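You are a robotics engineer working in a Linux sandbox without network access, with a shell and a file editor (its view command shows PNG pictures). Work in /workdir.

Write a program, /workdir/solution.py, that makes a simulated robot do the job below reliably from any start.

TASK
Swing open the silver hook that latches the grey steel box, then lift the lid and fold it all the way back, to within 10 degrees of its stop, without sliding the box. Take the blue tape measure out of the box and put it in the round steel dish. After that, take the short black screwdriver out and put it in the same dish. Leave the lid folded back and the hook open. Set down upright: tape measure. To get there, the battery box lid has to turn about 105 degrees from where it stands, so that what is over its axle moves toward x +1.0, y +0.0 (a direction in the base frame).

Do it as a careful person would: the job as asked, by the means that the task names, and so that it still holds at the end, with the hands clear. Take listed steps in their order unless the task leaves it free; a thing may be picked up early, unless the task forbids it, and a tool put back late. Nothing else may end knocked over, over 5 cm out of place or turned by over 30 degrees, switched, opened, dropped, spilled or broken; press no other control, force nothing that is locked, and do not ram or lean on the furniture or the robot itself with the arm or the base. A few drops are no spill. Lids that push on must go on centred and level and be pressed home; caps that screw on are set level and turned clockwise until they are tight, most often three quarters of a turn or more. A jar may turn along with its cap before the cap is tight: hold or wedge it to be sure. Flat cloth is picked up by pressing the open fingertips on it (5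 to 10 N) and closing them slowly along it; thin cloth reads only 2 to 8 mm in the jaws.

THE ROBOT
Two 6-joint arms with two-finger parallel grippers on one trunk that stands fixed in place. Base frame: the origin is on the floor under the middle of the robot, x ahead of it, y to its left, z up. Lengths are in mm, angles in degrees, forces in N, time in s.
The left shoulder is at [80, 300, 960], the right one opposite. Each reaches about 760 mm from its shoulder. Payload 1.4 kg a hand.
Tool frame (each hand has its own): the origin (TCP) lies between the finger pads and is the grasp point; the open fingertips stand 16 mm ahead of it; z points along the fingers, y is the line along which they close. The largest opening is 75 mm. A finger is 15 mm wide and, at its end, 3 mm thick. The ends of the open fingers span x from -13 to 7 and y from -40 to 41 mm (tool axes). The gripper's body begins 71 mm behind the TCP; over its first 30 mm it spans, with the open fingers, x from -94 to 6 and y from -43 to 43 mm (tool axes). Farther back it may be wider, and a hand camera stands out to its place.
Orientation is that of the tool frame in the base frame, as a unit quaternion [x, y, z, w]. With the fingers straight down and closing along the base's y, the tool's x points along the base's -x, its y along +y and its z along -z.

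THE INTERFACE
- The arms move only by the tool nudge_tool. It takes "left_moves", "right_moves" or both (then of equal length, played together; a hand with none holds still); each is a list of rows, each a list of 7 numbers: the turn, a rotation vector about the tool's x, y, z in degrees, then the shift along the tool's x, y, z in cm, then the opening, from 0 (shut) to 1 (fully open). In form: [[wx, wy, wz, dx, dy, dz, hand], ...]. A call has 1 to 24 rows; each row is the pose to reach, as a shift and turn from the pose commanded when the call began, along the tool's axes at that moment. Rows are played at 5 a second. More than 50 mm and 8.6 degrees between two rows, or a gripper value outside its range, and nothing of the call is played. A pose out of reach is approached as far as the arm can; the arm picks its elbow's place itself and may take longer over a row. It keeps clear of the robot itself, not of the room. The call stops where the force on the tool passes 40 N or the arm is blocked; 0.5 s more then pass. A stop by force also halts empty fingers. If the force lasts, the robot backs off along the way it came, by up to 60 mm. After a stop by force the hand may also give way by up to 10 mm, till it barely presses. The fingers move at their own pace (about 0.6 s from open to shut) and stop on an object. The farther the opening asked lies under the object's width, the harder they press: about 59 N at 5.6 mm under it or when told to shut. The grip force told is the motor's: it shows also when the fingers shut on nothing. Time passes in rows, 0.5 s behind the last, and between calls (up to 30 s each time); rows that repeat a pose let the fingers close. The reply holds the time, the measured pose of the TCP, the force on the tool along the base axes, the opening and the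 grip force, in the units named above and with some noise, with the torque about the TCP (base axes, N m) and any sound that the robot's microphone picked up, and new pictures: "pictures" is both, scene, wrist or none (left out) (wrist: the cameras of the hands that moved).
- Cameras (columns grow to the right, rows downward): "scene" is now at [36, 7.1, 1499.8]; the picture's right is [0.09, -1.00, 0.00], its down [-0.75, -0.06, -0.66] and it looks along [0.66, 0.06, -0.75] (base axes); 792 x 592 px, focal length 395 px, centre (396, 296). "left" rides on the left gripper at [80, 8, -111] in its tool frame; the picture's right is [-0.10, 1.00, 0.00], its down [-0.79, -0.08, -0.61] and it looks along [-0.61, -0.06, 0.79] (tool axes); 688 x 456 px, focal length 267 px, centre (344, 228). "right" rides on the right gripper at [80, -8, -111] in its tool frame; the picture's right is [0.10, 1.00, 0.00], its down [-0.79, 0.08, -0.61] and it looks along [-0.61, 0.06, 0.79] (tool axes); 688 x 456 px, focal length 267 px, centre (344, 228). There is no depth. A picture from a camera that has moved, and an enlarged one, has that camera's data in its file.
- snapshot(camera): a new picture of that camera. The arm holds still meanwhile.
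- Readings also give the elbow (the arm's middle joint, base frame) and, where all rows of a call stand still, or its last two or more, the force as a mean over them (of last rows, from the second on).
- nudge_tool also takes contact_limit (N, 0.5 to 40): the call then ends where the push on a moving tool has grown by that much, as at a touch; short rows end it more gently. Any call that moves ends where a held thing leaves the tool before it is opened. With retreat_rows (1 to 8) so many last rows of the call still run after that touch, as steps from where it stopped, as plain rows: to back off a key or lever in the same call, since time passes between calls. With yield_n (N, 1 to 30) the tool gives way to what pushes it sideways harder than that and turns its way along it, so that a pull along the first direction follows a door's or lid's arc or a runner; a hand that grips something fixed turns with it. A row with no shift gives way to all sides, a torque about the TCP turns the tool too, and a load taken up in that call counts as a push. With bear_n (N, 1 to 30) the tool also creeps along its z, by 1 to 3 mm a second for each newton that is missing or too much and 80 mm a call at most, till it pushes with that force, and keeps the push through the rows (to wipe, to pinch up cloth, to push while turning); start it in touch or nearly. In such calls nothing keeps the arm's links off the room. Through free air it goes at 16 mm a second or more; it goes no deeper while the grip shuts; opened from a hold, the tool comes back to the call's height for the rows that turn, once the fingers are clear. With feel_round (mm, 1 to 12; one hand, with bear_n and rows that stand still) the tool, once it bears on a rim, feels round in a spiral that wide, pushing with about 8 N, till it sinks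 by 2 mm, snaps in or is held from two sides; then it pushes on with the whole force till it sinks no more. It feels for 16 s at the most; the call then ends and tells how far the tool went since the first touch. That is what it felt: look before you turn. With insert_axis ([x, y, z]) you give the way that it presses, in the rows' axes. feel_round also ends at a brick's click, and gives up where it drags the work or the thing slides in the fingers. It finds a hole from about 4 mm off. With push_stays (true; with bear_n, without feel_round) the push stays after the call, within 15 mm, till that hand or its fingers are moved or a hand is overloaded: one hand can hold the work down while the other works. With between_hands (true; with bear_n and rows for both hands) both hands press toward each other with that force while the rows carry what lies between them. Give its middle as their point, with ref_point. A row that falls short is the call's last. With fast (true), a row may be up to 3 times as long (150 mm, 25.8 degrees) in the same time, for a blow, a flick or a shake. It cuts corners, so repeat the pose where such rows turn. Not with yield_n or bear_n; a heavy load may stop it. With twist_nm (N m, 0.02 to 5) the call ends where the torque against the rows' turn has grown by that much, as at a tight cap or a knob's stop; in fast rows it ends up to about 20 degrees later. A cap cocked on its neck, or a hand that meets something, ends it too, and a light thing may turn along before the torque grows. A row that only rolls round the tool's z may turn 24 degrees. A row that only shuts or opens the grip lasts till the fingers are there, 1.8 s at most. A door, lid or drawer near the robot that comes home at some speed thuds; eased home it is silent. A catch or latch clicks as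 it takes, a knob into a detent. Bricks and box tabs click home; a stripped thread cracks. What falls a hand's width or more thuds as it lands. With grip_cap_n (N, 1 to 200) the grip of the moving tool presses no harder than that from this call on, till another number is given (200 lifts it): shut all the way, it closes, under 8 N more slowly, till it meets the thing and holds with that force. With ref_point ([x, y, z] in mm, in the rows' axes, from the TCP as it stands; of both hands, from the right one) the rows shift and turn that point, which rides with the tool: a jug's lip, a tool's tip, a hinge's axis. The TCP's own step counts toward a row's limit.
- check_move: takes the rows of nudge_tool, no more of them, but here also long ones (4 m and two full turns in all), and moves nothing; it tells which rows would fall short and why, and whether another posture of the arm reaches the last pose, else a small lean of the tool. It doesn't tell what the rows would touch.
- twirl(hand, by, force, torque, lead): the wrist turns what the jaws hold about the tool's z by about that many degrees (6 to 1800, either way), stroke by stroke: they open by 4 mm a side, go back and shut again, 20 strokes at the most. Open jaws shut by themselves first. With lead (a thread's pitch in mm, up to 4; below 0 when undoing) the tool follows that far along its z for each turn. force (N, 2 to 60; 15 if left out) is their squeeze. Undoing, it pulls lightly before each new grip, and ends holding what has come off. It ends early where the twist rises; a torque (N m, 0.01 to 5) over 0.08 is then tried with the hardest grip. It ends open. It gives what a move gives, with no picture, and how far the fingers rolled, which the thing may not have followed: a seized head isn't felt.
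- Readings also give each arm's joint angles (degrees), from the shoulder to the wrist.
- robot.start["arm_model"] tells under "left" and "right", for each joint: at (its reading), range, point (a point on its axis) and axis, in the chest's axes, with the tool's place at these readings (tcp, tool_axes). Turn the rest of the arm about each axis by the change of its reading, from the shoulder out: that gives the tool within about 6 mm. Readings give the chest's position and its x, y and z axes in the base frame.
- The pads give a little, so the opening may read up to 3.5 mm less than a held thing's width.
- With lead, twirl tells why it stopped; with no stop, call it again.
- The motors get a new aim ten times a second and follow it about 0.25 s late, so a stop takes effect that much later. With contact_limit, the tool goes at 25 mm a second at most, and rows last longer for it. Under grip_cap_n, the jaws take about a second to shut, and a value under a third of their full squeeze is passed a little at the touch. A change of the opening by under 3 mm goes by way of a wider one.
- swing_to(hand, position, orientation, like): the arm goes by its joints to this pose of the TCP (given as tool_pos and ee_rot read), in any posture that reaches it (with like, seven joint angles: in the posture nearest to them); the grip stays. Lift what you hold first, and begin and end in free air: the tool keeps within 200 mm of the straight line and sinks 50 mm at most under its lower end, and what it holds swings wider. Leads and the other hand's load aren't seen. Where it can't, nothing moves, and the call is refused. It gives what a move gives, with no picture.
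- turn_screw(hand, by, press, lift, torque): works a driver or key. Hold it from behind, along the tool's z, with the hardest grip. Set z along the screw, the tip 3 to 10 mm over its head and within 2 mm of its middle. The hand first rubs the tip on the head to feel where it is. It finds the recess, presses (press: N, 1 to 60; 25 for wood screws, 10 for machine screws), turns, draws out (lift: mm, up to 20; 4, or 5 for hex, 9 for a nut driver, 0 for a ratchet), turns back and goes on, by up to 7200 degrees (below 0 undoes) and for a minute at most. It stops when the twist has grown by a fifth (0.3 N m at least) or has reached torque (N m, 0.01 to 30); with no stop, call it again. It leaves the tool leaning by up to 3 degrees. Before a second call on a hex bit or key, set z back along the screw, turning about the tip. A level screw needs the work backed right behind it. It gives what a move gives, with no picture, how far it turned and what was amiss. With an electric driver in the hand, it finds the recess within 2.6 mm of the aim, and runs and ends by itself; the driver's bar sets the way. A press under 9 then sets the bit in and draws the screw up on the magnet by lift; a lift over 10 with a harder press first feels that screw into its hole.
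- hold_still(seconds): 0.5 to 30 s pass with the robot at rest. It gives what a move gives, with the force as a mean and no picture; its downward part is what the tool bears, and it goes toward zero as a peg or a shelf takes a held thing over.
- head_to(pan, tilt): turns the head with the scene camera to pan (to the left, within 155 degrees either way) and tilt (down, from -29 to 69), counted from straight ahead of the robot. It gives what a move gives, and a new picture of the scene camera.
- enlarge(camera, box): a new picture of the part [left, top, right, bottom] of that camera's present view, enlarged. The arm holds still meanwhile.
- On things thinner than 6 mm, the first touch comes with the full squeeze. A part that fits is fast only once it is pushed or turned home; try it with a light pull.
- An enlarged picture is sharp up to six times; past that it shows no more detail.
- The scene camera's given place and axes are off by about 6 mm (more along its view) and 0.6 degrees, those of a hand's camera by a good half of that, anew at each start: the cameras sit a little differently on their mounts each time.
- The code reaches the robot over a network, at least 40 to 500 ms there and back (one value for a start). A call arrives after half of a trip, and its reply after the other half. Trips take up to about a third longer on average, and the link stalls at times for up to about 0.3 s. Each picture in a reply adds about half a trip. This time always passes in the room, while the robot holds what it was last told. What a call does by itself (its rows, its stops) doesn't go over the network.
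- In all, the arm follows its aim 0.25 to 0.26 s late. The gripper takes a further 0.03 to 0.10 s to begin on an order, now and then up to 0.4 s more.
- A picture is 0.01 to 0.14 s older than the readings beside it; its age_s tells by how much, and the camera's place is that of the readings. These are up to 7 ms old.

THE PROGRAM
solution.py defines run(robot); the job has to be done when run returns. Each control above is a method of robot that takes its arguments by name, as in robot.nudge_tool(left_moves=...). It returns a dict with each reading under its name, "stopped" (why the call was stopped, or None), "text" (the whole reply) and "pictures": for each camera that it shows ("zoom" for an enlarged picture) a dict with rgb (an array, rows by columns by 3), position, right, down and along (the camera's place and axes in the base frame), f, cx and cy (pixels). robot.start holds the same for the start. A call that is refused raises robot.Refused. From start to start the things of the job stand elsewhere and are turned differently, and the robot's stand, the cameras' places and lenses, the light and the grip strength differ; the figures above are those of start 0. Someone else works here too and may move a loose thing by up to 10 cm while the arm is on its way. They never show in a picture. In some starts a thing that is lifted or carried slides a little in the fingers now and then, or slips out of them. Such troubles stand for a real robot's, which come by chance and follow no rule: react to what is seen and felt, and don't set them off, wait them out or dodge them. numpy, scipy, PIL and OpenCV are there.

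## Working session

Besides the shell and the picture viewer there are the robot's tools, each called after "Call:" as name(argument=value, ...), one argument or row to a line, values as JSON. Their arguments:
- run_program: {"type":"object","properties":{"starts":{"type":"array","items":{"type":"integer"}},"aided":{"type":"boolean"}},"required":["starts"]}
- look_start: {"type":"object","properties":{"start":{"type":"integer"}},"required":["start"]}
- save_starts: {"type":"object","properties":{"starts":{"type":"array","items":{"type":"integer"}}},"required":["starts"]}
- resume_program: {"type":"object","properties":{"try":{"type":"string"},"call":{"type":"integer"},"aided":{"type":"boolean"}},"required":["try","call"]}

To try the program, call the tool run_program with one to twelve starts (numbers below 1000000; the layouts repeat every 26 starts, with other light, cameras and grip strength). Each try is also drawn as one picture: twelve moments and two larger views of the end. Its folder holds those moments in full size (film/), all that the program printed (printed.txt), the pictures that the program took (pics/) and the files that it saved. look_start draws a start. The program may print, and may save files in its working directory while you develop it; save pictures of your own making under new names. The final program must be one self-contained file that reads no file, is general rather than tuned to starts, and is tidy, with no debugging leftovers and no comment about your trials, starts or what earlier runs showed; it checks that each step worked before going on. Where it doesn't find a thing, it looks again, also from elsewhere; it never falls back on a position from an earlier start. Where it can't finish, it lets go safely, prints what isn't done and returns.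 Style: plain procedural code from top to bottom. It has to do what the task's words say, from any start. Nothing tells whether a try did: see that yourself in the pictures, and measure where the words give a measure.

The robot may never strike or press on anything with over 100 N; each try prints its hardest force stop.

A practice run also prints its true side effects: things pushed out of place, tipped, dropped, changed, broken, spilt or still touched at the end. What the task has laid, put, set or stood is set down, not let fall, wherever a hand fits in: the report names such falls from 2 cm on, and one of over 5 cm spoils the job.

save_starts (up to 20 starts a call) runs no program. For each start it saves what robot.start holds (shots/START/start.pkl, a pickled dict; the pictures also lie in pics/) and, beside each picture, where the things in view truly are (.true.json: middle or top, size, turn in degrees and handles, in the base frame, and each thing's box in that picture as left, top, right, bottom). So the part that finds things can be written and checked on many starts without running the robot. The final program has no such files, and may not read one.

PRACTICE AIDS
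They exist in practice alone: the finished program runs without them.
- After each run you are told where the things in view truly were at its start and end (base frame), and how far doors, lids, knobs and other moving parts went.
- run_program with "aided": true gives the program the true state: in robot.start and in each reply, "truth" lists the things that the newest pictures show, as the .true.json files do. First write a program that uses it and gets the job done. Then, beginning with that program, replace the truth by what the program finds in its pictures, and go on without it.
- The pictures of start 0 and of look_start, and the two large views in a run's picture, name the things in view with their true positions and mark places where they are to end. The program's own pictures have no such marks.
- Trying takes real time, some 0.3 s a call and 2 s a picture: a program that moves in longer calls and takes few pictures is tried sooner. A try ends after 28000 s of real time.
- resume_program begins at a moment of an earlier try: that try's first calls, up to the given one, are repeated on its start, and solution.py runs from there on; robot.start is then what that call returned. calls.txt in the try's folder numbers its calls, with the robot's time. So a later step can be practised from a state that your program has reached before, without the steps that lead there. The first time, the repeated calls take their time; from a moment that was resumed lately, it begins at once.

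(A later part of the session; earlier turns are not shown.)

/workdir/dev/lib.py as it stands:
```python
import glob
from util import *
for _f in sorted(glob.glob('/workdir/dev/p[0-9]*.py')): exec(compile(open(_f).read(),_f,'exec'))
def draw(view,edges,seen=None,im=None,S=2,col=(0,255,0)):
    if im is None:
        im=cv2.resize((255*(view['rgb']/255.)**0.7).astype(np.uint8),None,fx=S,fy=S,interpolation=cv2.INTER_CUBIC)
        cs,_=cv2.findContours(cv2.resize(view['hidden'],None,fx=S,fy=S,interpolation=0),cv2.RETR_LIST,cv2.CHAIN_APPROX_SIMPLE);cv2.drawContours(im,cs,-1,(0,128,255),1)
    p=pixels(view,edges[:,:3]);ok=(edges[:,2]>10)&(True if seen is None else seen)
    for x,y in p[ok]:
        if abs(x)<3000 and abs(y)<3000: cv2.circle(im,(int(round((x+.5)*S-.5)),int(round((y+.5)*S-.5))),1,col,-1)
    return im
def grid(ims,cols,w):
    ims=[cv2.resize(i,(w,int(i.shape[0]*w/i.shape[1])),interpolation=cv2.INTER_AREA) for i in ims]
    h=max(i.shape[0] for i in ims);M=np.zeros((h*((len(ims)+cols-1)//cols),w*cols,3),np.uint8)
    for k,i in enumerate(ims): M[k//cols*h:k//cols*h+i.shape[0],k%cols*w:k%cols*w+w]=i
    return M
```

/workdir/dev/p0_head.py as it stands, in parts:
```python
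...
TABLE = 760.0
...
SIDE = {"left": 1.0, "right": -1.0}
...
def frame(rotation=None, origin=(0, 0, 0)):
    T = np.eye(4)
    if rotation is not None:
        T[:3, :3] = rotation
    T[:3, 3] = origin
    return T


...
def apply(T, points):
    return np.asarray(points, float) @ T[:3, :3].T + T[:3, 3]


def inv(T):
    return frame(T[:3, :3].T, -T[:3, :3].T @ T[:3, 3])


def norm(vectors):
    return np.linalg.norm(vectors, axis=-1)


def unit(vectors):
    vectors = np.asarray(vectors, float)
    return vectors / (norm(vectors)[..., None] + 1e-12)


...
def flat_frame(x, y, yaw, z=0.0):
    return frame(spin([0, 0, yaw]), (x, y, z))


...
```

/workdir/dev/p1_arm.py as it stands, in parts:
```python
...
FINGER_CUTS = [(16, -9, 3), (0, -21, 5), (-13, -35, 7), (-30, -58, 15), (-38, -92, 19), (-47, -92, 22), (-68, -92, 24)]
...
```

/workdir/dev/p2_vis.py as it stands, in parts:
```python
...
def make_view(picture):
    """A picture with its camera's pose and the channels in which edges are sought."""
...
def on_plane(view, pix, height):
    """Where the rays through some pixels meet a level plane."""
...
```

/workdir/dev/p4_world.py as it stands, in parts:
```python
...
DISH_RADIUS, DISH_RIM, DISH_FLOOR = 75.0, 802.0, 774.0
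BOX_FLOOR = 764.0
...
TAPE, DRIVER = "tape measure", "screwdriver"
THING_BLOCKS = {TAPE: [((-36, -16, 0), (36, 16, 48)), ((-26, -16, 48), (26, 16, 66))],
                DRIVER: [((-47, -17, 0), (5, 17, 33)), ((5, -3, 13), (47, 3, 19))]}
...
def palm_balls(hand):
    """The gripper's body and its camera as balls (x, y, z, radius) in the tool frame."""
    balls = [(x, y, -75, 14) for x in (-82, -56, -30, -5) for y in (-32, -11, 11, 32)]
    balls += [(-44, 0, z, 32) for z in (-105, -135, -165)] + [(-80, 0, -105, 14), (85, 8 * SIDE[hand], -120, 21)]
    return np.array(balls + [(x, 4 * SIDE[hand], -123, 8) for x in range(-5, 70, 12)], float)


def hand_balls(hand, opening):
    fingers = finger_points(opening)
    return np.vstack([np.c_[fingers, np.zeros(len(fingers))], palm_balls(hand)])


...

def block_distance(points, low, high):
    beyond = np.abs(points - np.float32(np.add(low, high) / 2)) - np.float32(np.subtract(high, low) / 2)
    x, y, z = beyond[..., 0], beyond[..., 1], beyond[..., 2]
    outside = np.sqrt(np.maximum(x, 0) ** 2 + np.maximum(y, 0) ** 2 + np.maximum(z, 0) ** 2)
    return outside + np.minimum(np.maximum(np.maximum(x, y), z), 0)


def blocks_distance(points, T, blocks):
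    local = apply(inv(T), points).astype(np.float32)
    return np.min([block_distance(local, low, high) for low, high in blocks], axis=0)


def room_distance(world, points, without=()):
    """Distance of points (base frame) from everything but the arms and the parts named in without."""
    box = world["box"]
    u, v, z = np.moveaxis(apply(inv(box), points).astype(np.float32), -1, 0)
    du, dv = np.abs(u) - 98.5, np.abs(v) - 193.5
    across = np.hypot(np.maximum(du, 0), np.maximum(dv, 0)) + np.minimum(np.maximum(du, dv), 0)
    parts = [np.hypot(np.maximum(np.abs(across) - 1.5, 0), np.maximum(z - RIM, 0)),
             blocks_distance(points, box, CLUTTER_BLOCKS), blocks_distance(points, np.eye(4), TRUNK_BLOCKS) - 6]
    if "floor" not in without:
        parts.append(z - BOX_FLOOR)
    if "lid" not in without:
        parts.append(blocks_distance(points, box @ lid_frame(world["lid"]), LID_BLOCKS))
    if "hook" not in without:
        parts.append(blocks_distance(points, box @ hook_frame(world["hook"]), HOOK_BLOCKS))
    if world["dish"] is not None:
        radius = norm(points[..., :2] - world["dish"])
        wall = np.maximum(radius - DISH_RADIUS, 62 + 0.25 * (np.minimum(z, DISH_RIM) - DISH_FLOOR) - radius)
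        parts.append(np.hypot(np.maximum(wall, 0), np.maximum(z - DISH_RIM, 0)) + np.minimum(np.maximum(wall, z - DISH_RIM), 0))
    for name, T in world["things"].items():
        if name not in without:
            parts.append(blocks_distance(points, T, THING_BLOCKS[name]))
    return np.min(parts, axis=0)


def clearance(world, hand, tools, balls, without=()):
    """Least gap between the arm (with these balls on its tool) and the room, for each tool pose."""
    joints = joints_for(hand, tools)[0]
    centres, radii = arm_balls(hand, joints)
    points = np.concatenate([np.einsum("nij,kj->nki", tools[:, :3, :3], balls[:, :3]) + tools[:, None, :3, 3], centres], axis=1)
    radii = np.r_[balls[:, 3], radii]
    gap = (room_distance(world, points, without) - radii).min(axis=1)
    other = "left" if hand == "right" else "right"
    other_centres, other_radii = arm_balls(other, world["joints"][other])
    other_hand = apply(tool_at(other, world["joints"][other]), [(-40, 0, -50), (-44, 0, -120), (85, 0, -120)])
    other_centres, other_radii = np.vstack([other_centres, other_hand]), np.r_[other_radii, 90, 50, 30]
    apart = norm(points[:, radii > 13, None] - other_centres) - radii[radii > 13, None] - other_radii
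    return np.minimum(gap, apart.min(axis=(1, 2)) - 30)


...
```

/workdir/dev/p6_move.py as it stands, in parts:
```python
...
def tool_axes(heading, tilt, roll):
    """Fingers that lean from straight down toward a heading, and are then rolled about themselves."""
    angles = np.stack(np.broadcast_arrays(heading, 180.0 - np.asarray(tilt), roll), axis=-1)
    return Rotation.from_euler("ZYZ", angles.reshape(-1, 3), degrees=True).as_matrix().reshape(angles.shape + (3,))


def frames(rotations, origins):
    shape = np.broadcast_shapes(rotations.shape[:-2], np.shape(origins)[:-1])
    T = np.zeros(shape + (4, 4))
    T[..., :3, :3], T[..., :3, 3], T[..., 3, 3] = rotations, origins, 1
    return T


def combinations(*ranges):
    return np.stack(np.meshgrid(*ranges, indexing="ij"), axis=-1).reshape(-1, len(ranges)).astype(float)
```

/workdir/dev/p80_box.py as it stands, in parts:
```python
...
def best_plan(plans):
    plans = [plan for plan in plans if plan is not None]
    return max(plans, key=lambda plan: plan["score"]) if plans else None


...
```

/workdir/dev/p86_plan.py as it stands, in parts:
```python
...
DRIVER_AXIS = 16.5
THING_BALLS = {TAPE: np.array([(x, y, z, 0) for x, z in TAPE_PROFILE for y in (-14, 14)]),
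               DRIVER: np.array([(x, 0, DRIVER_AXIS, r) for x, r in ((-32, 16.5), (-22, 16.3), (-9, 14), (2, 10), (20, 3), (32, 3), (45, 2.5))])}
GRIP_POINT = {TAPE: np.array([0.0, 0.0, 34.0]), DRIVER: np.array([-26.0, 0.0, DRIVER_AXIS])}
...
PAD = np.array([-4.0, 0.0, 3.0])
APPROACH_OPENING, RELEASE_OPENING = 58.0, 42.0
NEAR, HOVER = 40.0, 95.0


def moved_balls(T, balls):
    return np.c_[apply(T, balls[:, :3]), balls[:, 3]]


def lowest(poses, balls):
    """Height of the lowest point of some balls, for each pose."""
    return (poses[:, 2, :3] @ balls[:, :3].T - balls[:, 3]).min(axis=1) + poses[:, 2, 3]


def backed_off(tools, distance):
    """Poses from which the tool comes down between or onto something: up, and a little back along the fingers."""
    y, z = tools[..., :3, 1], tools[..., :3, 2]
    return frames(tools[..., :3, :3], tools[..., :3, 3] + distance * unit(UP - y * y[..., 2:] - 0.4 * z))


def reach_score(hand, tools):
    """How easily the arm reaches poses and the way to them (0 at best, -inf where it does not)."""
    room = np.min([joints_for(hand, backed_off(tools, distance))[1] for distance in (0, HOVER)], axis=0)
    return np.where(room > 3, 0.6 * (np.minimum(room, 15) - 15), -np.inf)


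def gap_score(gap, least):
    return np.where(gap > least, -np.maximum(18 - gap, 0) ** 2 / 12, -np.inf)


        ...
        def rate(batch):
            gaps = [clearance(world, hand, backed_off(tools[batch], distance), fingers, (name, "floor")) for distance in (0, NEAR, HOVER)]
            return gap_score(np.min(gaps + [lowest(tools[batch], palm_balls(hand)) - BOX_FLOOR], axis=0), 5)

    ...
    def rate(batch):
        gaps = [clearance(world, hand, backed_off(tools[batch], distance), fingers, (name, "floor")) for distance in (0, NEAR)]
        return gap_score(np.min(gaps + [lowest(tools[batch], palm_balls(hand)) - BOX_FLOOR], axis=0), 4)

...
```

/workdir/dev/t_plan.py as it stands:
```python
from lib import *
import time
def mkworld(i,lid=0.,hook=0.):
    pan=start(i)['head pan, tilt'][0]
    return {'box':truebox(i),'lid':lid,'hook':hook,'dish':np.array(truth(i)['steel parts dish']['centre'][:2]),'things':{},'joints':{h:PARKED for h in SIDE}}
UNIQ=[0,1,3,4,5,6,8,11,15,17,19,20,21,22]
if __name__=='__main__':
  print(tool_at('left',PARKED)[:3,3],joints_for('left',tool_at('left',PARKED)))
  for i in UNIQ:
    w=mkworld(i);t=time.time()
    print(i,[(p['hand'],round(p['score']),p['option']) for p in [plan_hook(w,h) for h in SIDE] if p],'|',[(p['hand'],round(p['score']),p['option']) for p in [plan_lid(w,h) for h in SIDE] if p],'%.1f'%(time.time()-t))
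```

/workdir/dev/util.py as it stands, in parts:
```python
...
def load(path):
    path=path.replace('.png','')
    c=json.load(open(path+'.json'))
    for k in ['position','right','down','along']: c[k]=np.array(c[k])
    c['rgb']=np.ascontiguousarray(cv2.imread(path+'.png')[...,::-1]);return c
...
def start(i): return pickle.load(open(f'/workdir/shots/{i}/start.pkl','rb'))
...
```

```bash
cd /workdir/dev; python3 - <<'E'
s=open('p4_world.py').read()
s=s.replace('''    if world["dish"] is not None:
        radius = norm(points[..., :2] - world["dish"])
        wall = np.maximum(radius - DISH_RADIUS, 62 + 0.25 * (np.minimum(z, DISH_RIM) - DISH_FLOOR) - radius)
        parts.append(np.hypot(np.maximum(wall, 0), np.maximum(z - DISH_RIM, 0)) + np.minimum(np.maximum(wall, z - DISH_RIM), 0))
''','''    if world["dish"] is not None and "dish" not in without:
        parts.append(dish_distance(world, points))
''')
s=s.replace('''def room_distance(world''','''def dish_distance(world, points):
    radius, over = norm(points[..., :2] - world["dish"]), points[..., 2] - DISH_RIM
    wall = np.maximum(radius - DISH_RADIUS, 69 + 0.25 * np.minimum(over, 0) - radius)
    return np.hypot(np.maximum(wall, 0), np.maximum(over, 0)) + np.minimum(np.maximum(wall, over), 0)


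def centres_of(poses, balls):
    return balls[:, :3] @ poses[:, :3, :3].transpose(0, 2, 1) + poses[:, None, :3, 3]


def room_distance(world''')
s=s.replace('''np.einsum("nij,kj->nki", tools[:, :3, :3], balls[:, :3]) + tools[:, None, :3, 3]''','centres_of(tools, balls)')
s=s.replace('''    local = apply(inv(T), points).astype(np.float32)
    return np.min([block_distance(local, low, high) for low, high in blocks], axis=0)
''','''    local = apply(inv(T), points.reshape(-1, 3)).T.astype(np.float32, order="C")
    return np.min([block_distance(local, low, high) for low, high in blocks], axis=0).reshape(points.shape[:-1])
''')
s=s.replace('''def block_distance(points, low, high):
    beyond = np.abs(points - np.float32(np.add(low, high) / 2)) - np.float32(np.subtract(high, low) / 2)
    x, y, z = beyond[..., 0], beyond[..., 1], beyond[..., 2]
''','''def block_distance(columns, low, high):
    x, y, z = (np.abs(column - (a + b) / 2) - (b - a) / 2 for column, a, b in zip(columns, low, high))
''')
open('p4_world.py','w').write(s)
s=open('p86_plan.py').read()
i=s.index('def gap_score')
s=s[:i]+'''def gap_score(gap, least, wanted):
    return np.where(gap > least, -14 * (np.maximum(wanted - gap, 0) / (wanted - least)) ** 2, -np.inf)


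def best_of(bounds, rate):
    """Index and value of the greatest bounds + rate(indices). No rating is above 0, so few are needed."""
    order = np.argsort(-bounds)[:min(900, np.isfinite(bounds).sum())]
    best, value = None, -np.inf
    for first in range(0, len(order), 60):
        batch = order[first:first + 60]
        if bounds[batch[0]] < value + 2:
            break
        values = bounds[batch] + rate(batch)
        if values.max() > value:
            best, value = batch[np.argmax(values)], values.max()
    return best, value


def square_grips(name):
    """Tool poses on a thing, in its own frame, for each lean of the fingers along it."""
    axes = tool_axes(*LEANS.T, 0.0)
    grips = frames(axes, GRIP_POINT[name] - axes @ PAD)
    short = np.maximum(3 - lowest(grips, fingertips(APPROACH_OPENING)), 0) / -axes[:, 2, 2]
    return frames(axes, grips[:, :3, 3] - axes[:, :, 2] * np.minimum(short, 6)[:, None])


def room_score(world, hand, name, tools, opening):
    """Rates the room that the hand has at some grips or set-downs and on its way there."""
    balls = hand_balls(hand, opening)
    gap = np.min([clearance(world, hand, backed_off(tools, distance), balls, (name, "floor", "dish")) for distance in (0, NEAR)], axis=0)
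    gap = np.minimum(gap, lowest(tools, palm_balls(hand)) - BOX_FLOOR)
    to_dish = (dish_distance(world, centres_of(tools, balls)) - balls[:, 3]).min(axis=1)
    return gap_score(gap, 3, 18) + gap_score(to_dish, 0, 8) / 2


def best_grip(world, hand, name, pose, onward):
    """The best grip on a thing at a pose, counting the score of what follows for each lean.

    A grip may be somewhat askew: the fingers square the thing as they close.
    """
    skews = combinations(range(-24, 25, 6), range(-30, 31, 10))
    skewed = frames(Rotation.from_euler("xz", skews, degrees=True).as_matrix(), GRIP_POINT[name]) @ frame(None, -GRIP_POINT[name])
    leans = np.flatnonzero(np.isfinite(onward))
    squares = square_grips(name)[leans]
    tools = (pose @ skewed @ squares[:, None]).reshape(-1, 4, 4)
    short = np.maximum(pose[2, 3] + 3 - lowest(tools, fingertips(APPROACH_OPENING)), 0) / np.maximum(-tools[:, 2, 2], 0.1)
    tools[:, :3, 3] -= tools[:, :3, 2] * short[:, None]
    bounds = (onward[leans, None] - np.abs(LEANS[leans, 1:]) / 20 - skews ** 2 @ (0.02, 0.008)).ravel()
    bounds += reach_score(hand, tools) - np.where(short < 8, 0.15 * short ** 2, np.inf)
    best, score = best_of(bounds, lambda batch: room_score(world, hand, name, tools[batch], APPROACH_OPENING))
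    if best is None:
        return None
    lean = leans[best // len(skews)]
    held = frame(None, (0, 0, short[best])) @ inv(squares[best // len(skews)])
    return {"hand": hand, "tool": tools[best], "held": held, "lean": lean, "score": score, "option": np.r_[LEANS[lean], skews[best % len(skews)]]}


def best_set_down(world, hand, name, held, spots):
    """The best way to set a held thing down on one of some spots (poses and their scores), or None."""
    point, (poses, scores) = GRIP_POINT[name], spots
    skews = combinations((0,), (0,)) if name == TAPE else combinations(range(-40, 41, 10), range(-30, 31, 10))
    skewed = frames(Rotation.from_euler("xy", skews, degrees=True).as_matrix(), point) @ frame(None, -point) @ inv(held)
    rise = -np.minimum(lowest(skewed, moved_balls(held, THING_BALLS[name])), lowest(skewed, fingertips(RELEASE_OPENING)) - 1)
    skewed[:, 2, 3] += rise
    tools = (poses[:, None] @ skewed).reshape(-1, 4, 4)
    bounds = (scores[:, None] - skews ** 2 @ (0.004, 0.008) - np.where(rise < 10, 0.1 * rise ** 2, np.inf)).ravel()
    best, score = best_of(bounds + reach_score(hand, tools), lambda batch: room_score(world, hand, name, tools[batch], RELEASE_OPENING))
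    if best is None:
        return None
    return {"tool": tools[best], "spot": poses[best // len(skews)], "score": score, "option": skews[best % len(skews)]}


def flat_frames(places, yaws, height):
    return frames(Rotation.from_euler("z", yaws[:, None], degrees=True).as_matrix(), np.c_[places, height + 0 * yaws])


def spots_in_dish(world, name):
    """Poses at which a thing can rest in the dish, and their scores. The tape measure stands to one side."""
    if name == TAPE:
        options = combinations(range(0, 360, 15), (0,), (-32, 32))
    else:
        options = combinations(range(0, 360, 10), range(-10, 16, 5), range(-36, 37, 4))
    poses = flat_frames(0 * options[:, 1:] + world["dish"], options[:, 0], DISH_FLOOR) @ flat_frames(options[:, 1:], 0 * options[:, 0], 0)
    if name == TAPE:
        return poses, 0.08 * ((poses[:, :2, 3] - world["dish"]) @ unit(world["dish"]) - 32)
    scores = 0
    for balls, least in ((THING_BALLS[name], 2), (np.array([(-26, y, DRIVER_AXIS + 8, 0) for y in (-26, 26)]), 0)):
        centres = centres_of(poses, balls)
        to_tape = blocks_distance(centres, world["things"][TAPE], THING_BLOCKS[TAPE]) - balls[:, 3]
        scores += gap_score((dish_distance(world, centres) - balls[:, 3]).min(axis=1), least, 8) / 2
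        scores += gap_score(to_tape.min(axis=1), 3, 12 if least else 24) / 2
    keep = np.argsort(-scores)[:60]
    return poses[keep], scores[keep]


def rests(world, name):
    """Poses in the box and on the bench beside it at which a thing can be put down for a new grip."""
    options = np.vstack([combinations((-35, 0), (-125, -70, 0), range(0, 360, 30)), combinations((-85, -40), (-255, -290), range(0, 360, 30))])
    poses = world["box"] @ flat_frames(options[:, :2], options[:, 2], np.where(options[:, 1] < -195, TABLE, BOX_FLOOR))
    balls = THING_BALLS[name]
    return poses[(room_distance(world, centres_of(poses, balls), (name, "floor")) - balls[:, 3]).min(axis=1) > 15]


def plan_move(world, name):
    """The next grip on a thing and the spots to take it to: in the dish or, if need be, on the way to it."""
    spots, best = spots_in_dish(world, name), None
    for stops in range(3):
        onward = {}
        for hand in SIDE:
            ways = [best_set_down(world, hand, name, inv(grip), spots) for grip in square_grips(name)]
            onward[hand] = np.array([way["score"] if way else -np.inf for way in ways])

        def best_from(pose):
            return best_plan([best_grip(world, hand, name, pose, onward[hand]) for hand in SIDE])

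        plan = best_from(world["things"][name])
        best = best_plan([best, plan and dict(plan, spots=spots, stops=stops)])
        if stops == 2 or best and best["score"] > max(scores.max() for scores in onward.values()) - STOP_COST:
            return best
        poses = rests(world, name)
        spots = poses, np.array([plan["score"] - STOP_COST if plan else -np.inf for plan in map(best_from, poses)])
'''
s=s.replace('''NEAR, HOVER = 40.0, 95.0
''','''NEAR, HOVER = 40.0, 95.0
LEANS = combinations((0, 180), range(-30, 61, 10))
STOP_COST = 15.0


def fingertips(opening):
    """Corners of the fingers' front halves, as balls in the tool frame."""
    return np.array([(x, side * (opening / 2 + thick), z, 0) for z, far, thick in FINGER_CUTS[:5] for x in (far, 7) for side in (1, -1)])
''').replace('RELEASE_OPENING = 58.0, 42.0','RELEASE_OPENING = 58.0, 40.0')
open('p86_plan.py','w').write(s)
E
cat > t_carry.py <<'E'
from t_plan import *
import sys
def world_of(i):
    w=mkworld(i,105.,70.);B=w['box']
    w['things']={TAPE:B@flat_frame(-11,-50,-90,764),DRIVER:B@flat_frame(-10,60,-90,764)}
    return w
def carry(w,name):
    out=''
    for k in range(4):
        t=time.time();p=plan_move(w,name);t=time.time()-t
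        if p is None: return out+' NONE(%.0fs)'%t
        d=best_set_down(w,p['hand'],name,p['held'],p['spots'])
        if d is None: return out+' NODOWN'
        w['things'][name]=d['spot'];S=inv(w['box'])@d['spot']
        out+=' %s%.0f%s'%(p['hand'][0],p['score'],p['option'].astype(int).tolist())+'>%.0f%s t%.0f (%.0fs)'%(d['score'],d['option'].astype(int).tolist() if name==DRIVER else '',np.degrees(np.arccos(-d['tool'][2,2]*.9999)),t)
        if p['stops']==0: return out
        out+='@%s'%np.r_[S[:2,3],np.degrees(np.arctan2(S[1,0],S[0,0]))].round().astype(int).tolist()
    return out+' LOOP'
if __name__=='__main__':
  for i in map(int,sys.argv[1:]) if sys.argv[1:] else range(26):
    w=world_of(i)
    print(i,carry(w,TAPE).replace(', ',','),'|',carry(w,DRIVER).replace(', ',','),flush=True)
E
export OMP_NUM_THREADS=1 OPENBLAS_NUM_THREADS=1; (python3 t_carry.py 0 1 2 3 4 5 6 7 8 9 11 15 > /tmp/a.txt 2>&1 &  python3 t_carry.py 16 17 18 19 20 21 22 23 24 25 > /tmp/b.txt 2>&1; wait); cat /tmp/a.txt /tmp/b.txt
```

```text
0  l-4[0,30,6,0]>-2 t30 (1s) |  l-10[180,30,0,-10]>-7[-20,0] t36 (7s)
1  r-2[180,10,6,0]>-1 t10 (0s) |  r-9[180,40,0,0]>-7[20,-10] t35 (4s)
2  l-3[0,40,6,0]>-1 t40 (1s) |  l-9[180,20,0,-10]>-7[-20,0] t28 (7s)
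3  r-17[0,-20,12,0]>-9 t20 (10s) |  r-59[180,50,0,-20]>-45[-10,-20] t31 (17s)@[-85,-255,120] r-26[180,-10,-6,-10]>-19[20,10] t20 (5s)
4  r-14[180,20,0,-30]>-0 t20 (1s) |  r-16[180,50,0,0]>-9[20,-20] t34 (7s)
5  r-1[0,-20,0,0]>-0 t20 (0s) |  r-7[180,10,0,0]>-7[10,0] t14 (4s)
6  r-2[0,30,0,0]>-1 t30 (0s) |  r-9[180,20,0,0]>-7[20,0] t28 (3s)
7  r-14[180,20,0,-30]>-0 t20 (1s) |  r-22[180,50,0,0]>-15[10,-30] t21 (20s)
8  r-12[0,40,12,0]>-4 t40 (0s) |  r-26[180,30,6,-20]>-11[30,0] t41 (7s)
9  l-12[0,50,0,20]>-2 t50 (0s) |  l-20[180,40,0,-10]>-18[-30,0] t48 (14s)
11  r-1[180,10,0,0]>-0 t10 (1s) |  r-13[180,30,0,0]>-11[0,-20] t10 (9s)
15  r-1[180,10,6,0]>-0 t10 (1s) |  r-12[180,40,0,0]>-10[10,-20] t22 (8s)
16  r-14[180,20,0,-30]>-0 t20 (1s) |  r-21[180,50,0,0]>-14[20,-20] t34 (23s)
17  l-27[0,50,0,20]>-17 t50 (7s)@[-85,-290,-30] r-2[0,40,0,0]>-0 t40 (0s) |  l-51[180,0,12,0]>-34[-30,-20] t36 (18s)@[-85,-255,30] r-9[0,40,0,10]>-6[0,0] t40 (3s)
18  l-13[0,50,0,20]>-3 t50 (1s) |  l-24[180,0,6,0]>-21[-10,0] t10 (15s)@[-85,-290,60] r-6[0,20,0,0]>-5[10,0] t22 (5s)
19  r-3[0,20,6,10]>-0 t20 (0s) |  r-9[180,40,0,0]>-7[20,-10] t35 (4s)
20  r-0[180,0,0,0]>-0 t1 (1s) |  r-9[180,20,0,0]>-8[10,-10] t14 (9s)
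21  NONE(2s) |  NONE(1s)
22  r-0[180,0,0,0]>-0 t1 (1s) |  r-8[180,20,0,0]>-7[10,-10] t14 (10s)
23  l-5[0,40,6,0]>-2 t40 (1s) |  l-15[180,40,0,-10]>-12[-10,10] t51 (5s)
24  r-14[180,20,0,-30]>-0 t20 (1s) |  r-24[180,50,0,0]>-17[10,-30] t21 (23s)
25  r-0[180,0,0,0]>-0 t1 (0s) |  r-11[180,20,0,0]>-10[0,-20] t1 (10s)
```

```bash
cd /workdir/dev; python3 - <<'E'
s=open('p86_plan.py').read()
s=s.replace("LEANS = combinations((0, 180), range(-30, 61, 10))","LEANS = combinations((0, 180), (-30, -20, -10, 0, 10, 20, 30, 40, 50, 57, 63))")
s=s.replace("""    return frames(axes, grips[:, :3, 3] - axes[:, :, 2] * np.minimum(short, 6)[:, None])""",
"""    short = np.minimum(short, 6) if name == DRIVER else np.maximum(LEANS[:, 1] - 50, 0)
    return frames(axes, grips[:, :3, 3] - axes[:, :, 2] * short[:, None])""")
open('p86_plan.py','w').write(s)
E
export OMP_NUM_THREADS=1 OPENBLAS_NUM_THREADS=1; (python3 t_carry.py 21 9 > /tmp/a.txt 2>&1 &  python3 t_carry.py 3 17 > /tmp/b.txt 2>&1; wait); cat /tmp/a.txt /tmp/b.txt
```

```text
21  NONE(8s) |  NONE(2s)
9  l-12[0,50,0,20]>-2 t50 (0s) |  l-20[180,40,0,-10]>-18[-30,0] t48 (18s)
3  r-17[0,-20,12,0]>-9 t20 (10s) |  r-59[180,50,0,-20]>-45[-10,-20] t31 (20s)@[-85,-255,120] r-26[180,-10,-6,-10]>-19[20,10] t20 (6s)
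17  l-27[0,50,0,20]>-17 t50 (8s)@[-85,-290,-30] r-2[0,40,0,0]>-0 t40 (0s) |  l-51[180,0,12,0]>-34[-30,-20] t36 (22s)@[-85,-255,30] r-9[0,40,0,10]>-6[0,0] t40 (4s)
```

```bash
cd /workdir/dev; python3 - <<'E'
from t_carry import *
w=world_of(21)
for name in (TAPE,DRIVER):
    spots=spots_in_dish(w,name)
    on={}
    for hand in SIDE:
        ways=[best_set_down(w,hand,name,inv(g),spots) for g in square_grips(name)]
        on[hand]=np.array([x['score'] if x else -np.inf for x in ways])
        print(name,hand,[(l.tolist(),round(x['score'])) for l,x in zip(LEANS,ways) if x])
    R=rests(w,name);print(len(R))
    P=[best_grip(w,'right',name,r,on['right']) for r in R]
    def d(S):
        S=inv(w['box'])@S;return np.r_[S[:2,3],np.degrees(np.arctan2(S[1,0],S[0,0]))].round().astype(int).tolist()
    print([(d(r),round(p['score'])) for r,p in zip(R,P) if p])
    sp=(R,np.array([p['score'] if p else -np.inf for p in P]))
    ways=[best_set_down(w,'left',name,inv(g),sp) for g in square_grips(name)]
    print([(l.tolist(),round(x['score'])) for l,x in zip(LEANS,ways) if x])
    print([(LEANS[k].tolist(),round(p['score'])) for k in range(len(LEANS)) if (p:=best_grip(w,'left',name,w['things'][name],np.where(np.arange(len(LEANS))==k,0,-np.inf)))])
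    w['things'][TAPE]=flat_frame(*(w['dish']+(-10,30)),19,774)
E
```

```text
tape measure left []
tape measure right [([0.0, 57.0], -11), ([0.0, 63.0], -11), ([180.0, 57.0], -11), ([180.0, 63.0], -11)]
72
[([-85, -255, 0], -24), ([-85, -255, 30], -24), ([-85, -255, 60], -27), ([-85, -255, 120], -37), ([-85, -255, 150], -27), ([-85, -255, 180], -24), ([-85, -255, -150], -24), ([-85, -255, -120], -27), ([-85, -255, -60], -37), ([-85, -255, -30], -27), ([-40, -255, 0], -24), ([-40, -255, 30], -28), ([-40, -255, 180], -24), ([-40, -255, -150], -28)]
[]
[([0.0, 0.0], -6), ([0.0, 10.0], 0), ([0.0, 20.0], -1), ([0.0, 30.0], -2), ([0.0, 40.0], -2), ([0.0, 50.0], -6), ([0.0, 57.0], -11), ([180.0, -20.0], -25), ([180.0, -10.0], -14)]
screwdriver left []
screwdriver right [([0.0, 20.0], -38), ([0.0, 40.0], -23), ([0.0, 50.0], -26), ([0.0, 57.0], -20), ([0.0, 63.0], -25)]
78
[([-85, -255, 0], -29), ([-85, -255, 30], -27), ([-85, -255, 60], -39), ([-85, -255, -30], -42), ([-40, -255, 0], -34), ([-40, -255, 30], -43)]
[([180.0, -30.0], -45), ([180.0, -20.0], -41), ([180.0, -10.0], -44), ([180.0, 0.0], -54), ([180.0, 10.0], -58), ([180.0, 20.0], -57)]
[([0.0, -20.0], -7), ([0.0, -10.0], -1), ([0.0, 0.0], -6), ([0.0, 10.0], -31), ([180.0, 0.0], -16), ([180.0, 10.0], -13), ([180.0, 20.0], -30)]
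```

```bash
cd /workdir/dev; python3 - <<'E'
from t_carry import *
s=open('p86_plan.py').read()
s=s.replace("combinations((0,), (0,)) if name == TAPE","combinations((0,), range(-20, 21, 10)) if name == TAPE")
open('p86_plan.py','w').write(s);exec(s)
d=pickle.load(open('../runs/006_start1/dev.pkl','rb'));V=d['views'];B=V[-1][2]['box']
v=make_view(load('../runs/006_start1/pics/087_scene'));v['pose']=V[-5][1]
print(apply(inv(B),on_plane(v,[(300,381),(597,346),(100,434),(540,250),(440,262)],760)))
w=world_of(21)
for name in (TAPE,DRIVER):
    spots=spots_in_dish(w,name)
    on=np.array([x['score'] if (x:=best_set_down(w,'right',name,inv(g),spots)) else -np.inf for g in square_grips(name)])
    first=np.array([p['score'] if (p:=best_grip(w,'left',name,w['things'][name],np.where(np.arange(len(LEANS))==k,0,-np.inf))) else -np.inf for k in range(len(LEANS))])
    o=combinations((-115,-100,-80,-60),(-230,-250,-270,-290),range(0,360 if name==DRIVER else 180,15))
    R=w['box']@flat_frames(o[:,:2],o[:,2],760);b=THING_BALLS[name]
    ok=(room_distance(w,centres_of(R,b),(name,'floor'))-b[:,3]).min(1)>8
    res=[]
    for oo,r in zip(o[ok],R[ok]):
        p=best_grip(w,'right',name,r,on)
        if not p: continue
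        for k in np.flatnonzero(np.isfinite(first)):
            x=best_set_down(w,'left',name,inv(square_grips(name)[k]),(r[None],np.zeros(1)))
            if x: res.append((round(p['score']+x['score']+first[k]),oo.tolist(),LEANS[k].tolist(),x['option'].tolist(),round(x['score']),p['option'].tolist(),round(p['score'])))
    for r in sorted(res,reverse=True)[:40:5]: print(name,r)
    w['things'][TAPE]=flat_frame(*(w['dish']+(-10,30)),19,774)
E
```

```text
[[-121.22  107.6   760.  ]
 [-160.5  -522.64  760.  ]
 [-157.21  475.55  760.  ]
 [ 126.85 -517.37  760.  ]
 [ 135.18 -252.68  760.  ]]
screwdriver (-50, [-115.0, -270.0, 0.0], [180.0, 10.0], [-30.0, -10.0], -12, [0.0, 40.0, 0.0, 0.0], -25)
screwdriver (-54, [-100.0, -270.0, 0.0], [180.0, 0.0], [-30.0, -10.0], -13, [0.0, 40.0, 0.0, 0.0], -25)
screwdriver (-58, [-100.0, -230.0, 15.0], [180.0, 10.0], [-30.0, -20.0], -13, [0.0, 40.0, -6.0, 20.0], -32)
screwdriver (-59, [-115.0, -250.0, 0.0], [180.0, 10.0], [-30.0, -30.0], -18, [0.0, 40.0, 0.0, 10.0], -28)
screwdriver (-61, [-100.0, -230.0, 30.0], [180.0, 10.0], [-30.0, -10.0], -19, [0.0, 40.0, -6.0, 10.0], -29)
screwdriver (-62, [-100.0, -230.0, 0.0], [180.0, 0.0], [-20.0, -20.0], -9, [0.0, 40.0, -6.0, 30.0], -36)
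screwdriver (-63, [-115.0, -290.0, 0.0], [180.0, 0.0], [-40.0, -20.0], -22, [0.0, 40.0, 0.0, 0.0], -25)
screwdriver (-66, [-115.0, -250.0, 15.0], [180.0, 0.0], [-30.0, -10.0], -24, [0.0, 40.0, 0.0, 0.0], -25)
```

```bash
cd /workdir/dev; python3 - <<'E'
from t_carry import *
w=world_of(21)
for name in (TAPE,):
    first=np.array([p['score'] if (p:=best_grip(w,'left',name,w['things'][name],np.where(np.arange(len(LEANS))==k,0,-np.inf))) else -np.inf for k in range(len(LEANS))])
    o=np.vstack([combinations((-120,-100,-80,-60),(-230,-250,-270,-290),range(0,180,15)),combinations((-135,),(-100,-150,-200),(90,))])
    R=w['box']@flat_frames(o[:,:2],o[:,2],760);b=THING_BALLS[name]
    ok=(room_distance(w,centres_of(R,b),(name,'floor'))-b[:,3]).min(1)>8
    res=[]
    for oo,r in zip(o[ok],R[ok]):
        p=best_grip(w,'right',name,r,np.zeros(len(LEANS)))
        best=None
        for k in np.flatnonzero(np.isfinite(first)):
            x=best_set_down(w,'left',name,inv(square_grips(name)[k]),(np.array([r,r@flat_frame(0,0,180)]),np.zeros(2)))
            if x and (best is None or x['score']+first[k]>best[0]): best=(round(x['score']+first[k]),LEANS[k].tolist(),x['option'].tolist())
        if best: print(oo,best,p and (p['option'].tolist(),round(p['score'])))
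E
```

```text
[-120. -230.  150.] (-28, [0.0, 40.0], [0.0, -20.0]) ([180.0, 50.0, -12.0, 0.0], -14)
[-120. -250.  135.] (-11, [0.0, 40.0], [0.0, -10.0]) ([180.0, 30.0, -12.0, 10.0], -5)
[-120. -250.  150.] (-21, [0.0, 57.0], [0.0, 0.0]) ([180.0, 30.0, -6.0, 0.0], -4)
[-120. -270.  105.] (-21, [0.0, 30.0], [0.0, -10.0]) ([180.0, 30.0, -12.0, 0.0], -4)
[-120. -270.  120.] (-10, [0.0, 40.0], [0.0, -10.0]) ([180.0, 30.0, -6.0, 10.0], -3)
[-120. -270.  135.] (-6, [0.0, 50.0], [0.0, 0.0]) ([180.0, 30.0, -6.0, 0.0], -2)
[-120. -270.  150.] (-27, [0.0, 57.0], [0.0, 0.0]) ([180.0, 40.0, 0.0, 0.0], -2)
[-120. -290.  105.] (-11, [0.0, 40.0], [0.0, -10.0]) ([180.0, 40.0, -6.0, 0.0], -3)
[-120. -290.  120.] (-6, [0.0, 50.0], [0.0, 0.0]) ([180.0, 40.0, 0.0, 0.0], -2)
[-120. -290.  135.] (-21, [0.0, 57.0], [0.0, 0.0]) ([180.0, 40.0, 0.0, 0.0], -2)
[-100. -250.  150.] (-21, [0.0, 57.0], [0.0, 0.0]) ([180.0, 40.0, -12.0, 10.0], -8)
[-100. -270.  135.] (-11, [0.0, 40.0], [0.0, -10.0]) ([180.0, 40.0, -6.0, 10.0], -4)
[-100. -270.  150.] (-26, [0.0, 57.0], [0.0, 0.0]) ([180.0, 40.0, -6.0, 0.0], -3)
```

```bash
cd /workdir/dev; python3 - <<'E'
s=open('p86_plan.py').read()
s=s.replace("""    skews = combinations((0,), range(-20, 21, 10)) if name == TAPE else combinations(range(-40, 41, 10), range(-30, 31, 10))""",
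"""    skews = combinations((0,), range(-20, 21, 10)) if name == TAPE else combinations(range(-40, 41, 10), range(-30, 31, 10))""")
s=s.replace("skews ** 2 @ (0.004, 0.008) - np.where(rise < 10","skews ** 2 @ (0.004, 0.008) - np.where(rise < 11")
s=s.replace("""    options = np.vstack([combinations((-35, 0), (-125, -70, 0), range(0, 360, 30)), combinations((-85, -40), (-255, -290), range(0, 360, 30))])
""","""    places = [(-20, -125), (-20, -60), (0, 10), (-110, -275), (-75, -255), (10, -255)]
    options = np.array([(u, v, yaw) for u, v in places for yaw in range(0, 360, 15)], float)
""").replace("min(axis=1) > 15]","min(axis=1) > 10]")
open('p86_plan.py','w').write(s)
E
export OMP_NUM_THREADS=1 OPENBLAS_NUM_THREADS=1; (python3 t_carry.py 21  > /tmp/a.txt 2>&1 &  python3 t_carry.py 3 17 > /tmp/b.txt 2>&1; wait); cat /tmp/a.txt /tmp/b.txt; sed -n '/plan_hook/,$p' ../runs/006_start1/log.txt | cut -c1-170 | head -52
```

```text
21  l-39[0,50,0,-20]>-33 t50 (8s)@[-110,-275,-45] r-16[0,50,0,10]>-13 t60 (0s) |  NONE(6s)
3  r-17[0,-20,12,0]>-9 t20 (11s) |  r-56[180,50,0,-20]>-42[-10,-10] t41 (26s)@[-110,-275,105] r-25[180,-10,-6,0]>-19[20,10] t20 (7s)
17  l-23[0,40,6,10]>-19 t40 (11s)@[-110,-275,-45] r-3[0,40,0,10]>-0 t40 (1s) |  l-45[180,0,12,0]>-29[-30,-20] t36 (28s)@[-110,-275,30] r-6[0,20,0,0]>-5[-10,0] t22 (4s)
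[9 25s]   plan_hook {'hand': 'left', 'score': np.float64(25.6), 'option': array([-10.,  65.,  20.])} cpu 0.4
[9 25s]   plan_hook {'hand': 'right', 'score': np.float64(24.3), 'option': array([10., 75., 20.])} cpu 0.3
[10 28s] set_fingers<look_at_front l at [-609.1  569.7 1042.2] lag [ 0.3 -1.  -3.9] F [-1.4  2.1  1.1] w 75.0 0.0 
[10 28s]   free_path 3 cpu 0.2
[12 37s] travel<look_at_front l at [-164.7  -12.9  885.8] lag [ 4.3 -2.9  5.8] F [0.2 1.1 2.7] w 75.0 0.2 
[13 37s]   hand_view  cpu 0.0
[13 37s]   fit locate_hand [ 4.4 -2.8 -5.6 -9.4  2.9 -8. ] share 0.96 n 223 se [0.1 0.1 0.2 0.3 0.5 0.2]
[13 37s]   hook_angle [4.4 0.7] cpu 0.6
[14 40s] set_fingers<open_hook l at [-175.4   -8.5  875.4] lag [ 3.  -1.3  3.4] F [-0.6  0.8  1.8] w 0.1 38.0 
[14 40s]   free_path 4 cpu 0.2
[15 43s] travel<open_hook l at [-176.2    7.2  887.3] lag [-0.  -2.7  6.3] F [-1.1 -0.3  2.2] w 0.1 37.7 
[16 44s] glide<open_hook l at [-154.2   14.7  880.9] lag [-2.8  4.7 -0.1] F [-2.8  3.6  0.9] w 0.1 38.0 
[17 44s]   hand_view  cpu 0.0
[17 44s]   fit locate_hand [ 6.3 -1.6 -4.5 -6.2  0.7 -7.8] share 0.97 n 172 se [0.1 0.4 0.1 0.6 0.4 0.5]
[18 45s] settle<open_hook l at [-153.1   11.6  877.4] lag [-1.7  1.2 -3.8] F [ 2.  -4.6 -0.9] w 0.1 38.0 
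[19 46s] settle<open_hook l at [-152.    10.7  878.8] lag [-3.   4.1 -8. ] F [ 0.2 -0.4 -3.3] w 0.1 37.8 
[20 47s] settle<open_hook l at [-151.8   10.1  881. ] lag [-2.   3.1 -5.8] F [ 0.8 -0.9 -2.3] w 0.1 37.4 
[21 48s] glide<open_hook l at [-133.    12.   881.1] lag [-1.8  2.1  0.2] F [-2.5  2.9  1.1] w 0.1 37.7 
[22 49s] settle<open_hook l at [-130.4    9.8  881.3] lag [-1.2  0.7  1.1] F [-1.2  1.2  0.8] w 0.1 37.4 
[23 54s] glide<open_hook l at [-129.3  -21.5  869.1] lag [ 1.9 10.4  2.1] F [-1.7  5.   1.9] w 0.1 37.7 
[24 56s] glide<open_hook l at [-175.2  -34.3  872.1] lag [ 1.  -2.4 -2.9] F [ 3.3 -2.7 -3.3] w 0.1 37.9 
[25 57s] set_fingers<look_at_front l at [-176.2  -32.6  871.5] lag [-0.  -0.7 -3.5] F [ 1.6 -3.5 -1.2] w 74.8 0.0 
[25 57s]   free_path 4 cpu 0.6
[26 61s] travel<look_at_front l at [-166.9  -13.3  886.7] lag [ 2.1 -3.3  6.7] F [-0.5  0.7  1.7] w 74.8 0.0 
[27 61s]   hand_view  cpu 0.0
[27 61s]   fit locate_hand [  4.5  -3.9  -5.8 -13.3   1.7  -8.9] share 0.93 n 230 se [0.1 0.1 0.2 0.4 0.5 0.2]
[27 61s]   hook_angle [68.1  0.6] cpu 0.6
[27 61s]   plan_lid {'hand': 'left', 'score': np.float64(15.2), 'option': array([  0.,  70.,  90., -15.,  95.])} cpu 0.3
[27 61s]   plan_lid {'hand': 'right', 'score': np.float64(14.2), 'option': array([ 20.,  80., -90.,  15.,  95.])} cpu 0.3
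[28 64s] set_fingers<look_at_front l at [-174.   -12.1  885.4] lag [ 2.2 -3.1  6.5] F [-0.4 -0.1  0.3] w 74.8 0.0 
[28 64s]   free_path 3 cpu 0.2
[29 67s] travel<look_at_front l at [-195.6   93.4  892.9] lag [-1.6 -1.6  2.9] F [ 0.8 -2.8  2.5] w 74.8 0.1 
[30 67s]   hand_view  cpu 0.0
[30 67s]   fit locate_hand [ 3.7  1.3 -5.9 -4.2  0.6 -2.3] share 0.97 n 230 se [0.1 0.2 0.2 0.5 0.5 0.4]
[31 69s] set_fingers<open_lid l at [-186.7   94.   897.4] lag [-1.9  0.   0.8] F [-1.1 -0.3  0.9] w 0.1 37.7 
[31 69s]   free_path 3 cpu 0.2
[32 72s] travel<open_lid l at [-167.7   92.5  895.7] lag [ 0.6 -2.5  0.6] F [-1.3  0.2  1.6] w 0.1 38.0 
[33 73s] glide<open_lid l at [-149.8   96.3  894.8] lag [-1.4  1.3 -0.3] F [-2.8  1.9  1.1] w 0.1 37.6 
[34 73s]   hand_view  cpu 0.0
[34 73s]   fit locate_hand [ 6.6  1.4 -3.7  0.8 -5.2 -0.7] share 0.98 n 197 se [0.1 0.1 0.2 0.4 0.5 0.3]
[35 75s] settle<open_lid l at [-147.3   94.9  892.3] lag [ 0.8 -1.3 -2.8] F [-0.2 -3.2  0.6] w 0.1 38.4 
[36 76s] settle<open_lid l at [-148.5   94.4  894.3] lag [ 1.7 -1.9 -3.3] F [ 1.1 -2.2 -2.1] w 0.1 37.7 
[37 77s] glide<open_lid l at [-124.7   96.8  895.1] lag [-1.3  1.8  0. ] F [-3.1  2.6  2.8] w 0.1 37.6 
[38 78s] settle<open_lid l at [-123.    94.6  895.6] lag [-1.   2.   0.4] F [-1.5  1.3  1.7] w 0.1 38.0 
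[39 79s] glide<open_lid l at [-122.9   96.5  903. ] lag [ -1.2   1.4 -13.8] F [ 1.6 -2.7 -7.2] w 0.1 37.5 
[41 80s] glide<open_lid l at [-120.5   97.4  921.7] lag [ -2.7   1.9 -16.3] F [ 1.3 -3.5 -5.7] w 0.1 37.7 
[43 82s] glide<open_lid l at [-116.1   98.   941.1] lag [ -4.4   2.3 -17.5] F [-1.6 -1.1 -0.3] w 0.1 37.3 
[45 83s] glide<open_lid l at [-109.6   98.7  957.9] lag [ -6.3   2.7 -20.6] F [-6.5  1.3 -1.7] w 0.1 37.9 
[47 84s] glide<open_lid l at [-98.8  98.9 980.3] lag [ -5.9   2.6 -17.1] F [-2.  -0.2 -6.1] w 0.1 37.6 
[49 86s] glide<open_lid l at [-85.4  99.4 996.4] lag [ -5.    2.8 -18.7] F [-3.4  0.4 -7.1] w 0.1 37.9 
[51 87s] glide<open_lid l at [ -71.    99.7 1015.9] lag [ -4.8   2.9 -15.5] F [-4.4  2.3 -2.5] w 0.1 37.7 
[53 88s] glide<open_lid l at [ -55.4   98.7 1034.2] lag [ -5.2   1.6 -11.9] F [-5.3  2.  -1.6] w 0.1 38.2 
```

```bash
cd /workdir; grep -i -c "sound" runs/006_start1/log.txt; grep -i -n "thud\|sound\|click" runs/006_start1/* 2>/dev/null | cut -c1-200 | head; sed -n '70,76p' runs/006_start1/calls.txt | cut -c1-250; sed -n '/open_lid l/p' runs/006_start1/log.txt | tail -10 | cut -c1-150; python3 - <<'E'
import pickle
s=pickle.load(open('shots/1/start.pkl','rb'));print([k for k in s]);print(s['text'][-600:])
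E
```

```text
0
runs/006_start1/solution.py:1046:                if "sound" in k or "heard" in k: _say("SOUND", k, r[k])
70 99.3 s snapshot
71 100.4 s nudge_tool
72 100.6 s snapshot
73 103.1 s nudge_tool
74 108.4 s nudge_tool
75 111.2 s nudge_tool
76 112.5 s head_to
[55 90s] glide<open_lid l at [ -37.2   98.5 1048.8] lag [ -4.4   1.1 -10.2] F [-4.   0.6  2.3] w 0.1 37.6 
[57 91s] glide<open_lid l at [ -18.4   98.8 1061.1] lag [-4.4  1.1 -8.9] F [-6.7  4.1 -1.1] w 0.1 37.8 
[59 92s] glide<open_lid l at [   1.4   98.9 1071.3] lag [-4.5  1.  -7.7] F [-4.5  2.3 -0.5] w 0.1 37.7 
[61 94s] glide<open_lid l at [  22.4   99.2 1080.1] lag [-4.3  0.9 -5.8] F [-1.8 -0.7 -0.7] w 0.1 37.9 
[63 95s] glide<open_lid l at [  45.7   99.7 1087.2] lag [-2.5  1.1 -3.4] F [-3.8  2.   2.9] w 0.1 37.5 
[65 96s] glide<open_lid l at [  66.   100.8 1090.6] lag [-4.2  2.  -2.3] F [-5.2  2.5  1.2] w 0.1 37.9 
[67 98s] glide<open_lid l at [  87.8  102.5 1092.3] lag [-4.4  3.4 -0.7] F [-3.9  1.5  1.1] w 0.1 37.9 
[69 99s] glide<open_lid l at [ 111.2  101.3 1094.7] lag [-3.1  2.2  3.6] F [-7.5  4.1  0.9] w 0.1 37.3 
[71 100s] glide<open_lid l at [ 131.8  100.5 1092.9] lag [-4.1  1.4  5.8] F [-4.5  2.3  0.1] w 0.1 38.0 
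[73 103s] glide<open_lid l at [  21.    98.  1112.2] lag [ 5.1 -1.2 -4.9] F [ 6.8 -4.  -1.4] w 0.1 38.3 
['stopped', 'text', 'time', 'left_tool_pos', 'left_ee_rot', 'left_ft_force', 'left_torque', 'left_grip_width', 'left_gripper_force', 'left_joint angles', 'left_elbow', 'right_tool_pos', 'right_ee_rot', 'right_ft_force', 'right_torque', 'right_grip_width', 'right_gripper_force', 'right_joint angles', 'right_elbow', 'chest position', 'chest axes', 'head pan, tilt', 'pictures', 'arm_model']
0.2, -0.2]
left_torque: [0.01, 0.0, 0.01]
left_grip_width: 75.0
left_gripper_force: 0.1
left_joint angles: [0.0, 26.8, 0.0, 93.2, 59.8, 89.7, -0.3]
left_elbow: [196.6, 301.2, 1196.1]
right_tool_pos: [397.8, -301.1, 884.3]
right_ee_rot: [0.0, 1.0, 0.002, 0.001]
right_ft_force: [-0.9, -0.4, -0.1]
right_torque: [0.0, 0.0, 0.0]
right_grip_width: 75.1
right_gripper_force: 0.2
right_joint angles: [-0.2, 26.8, 0.0, 93.3, 59.7, 89.8, -0.2]
right_elbow: [199.5, -302.8, 1194.8]
chest position: [0.0, 0.1, 960.0]
chest axes: [[1.0, 0.0, 0.0], [0.0, 1.0, 0.0], [0.0, 0.0, 1.0]]
head pan, tilt: [-10.6, 52.4]
```

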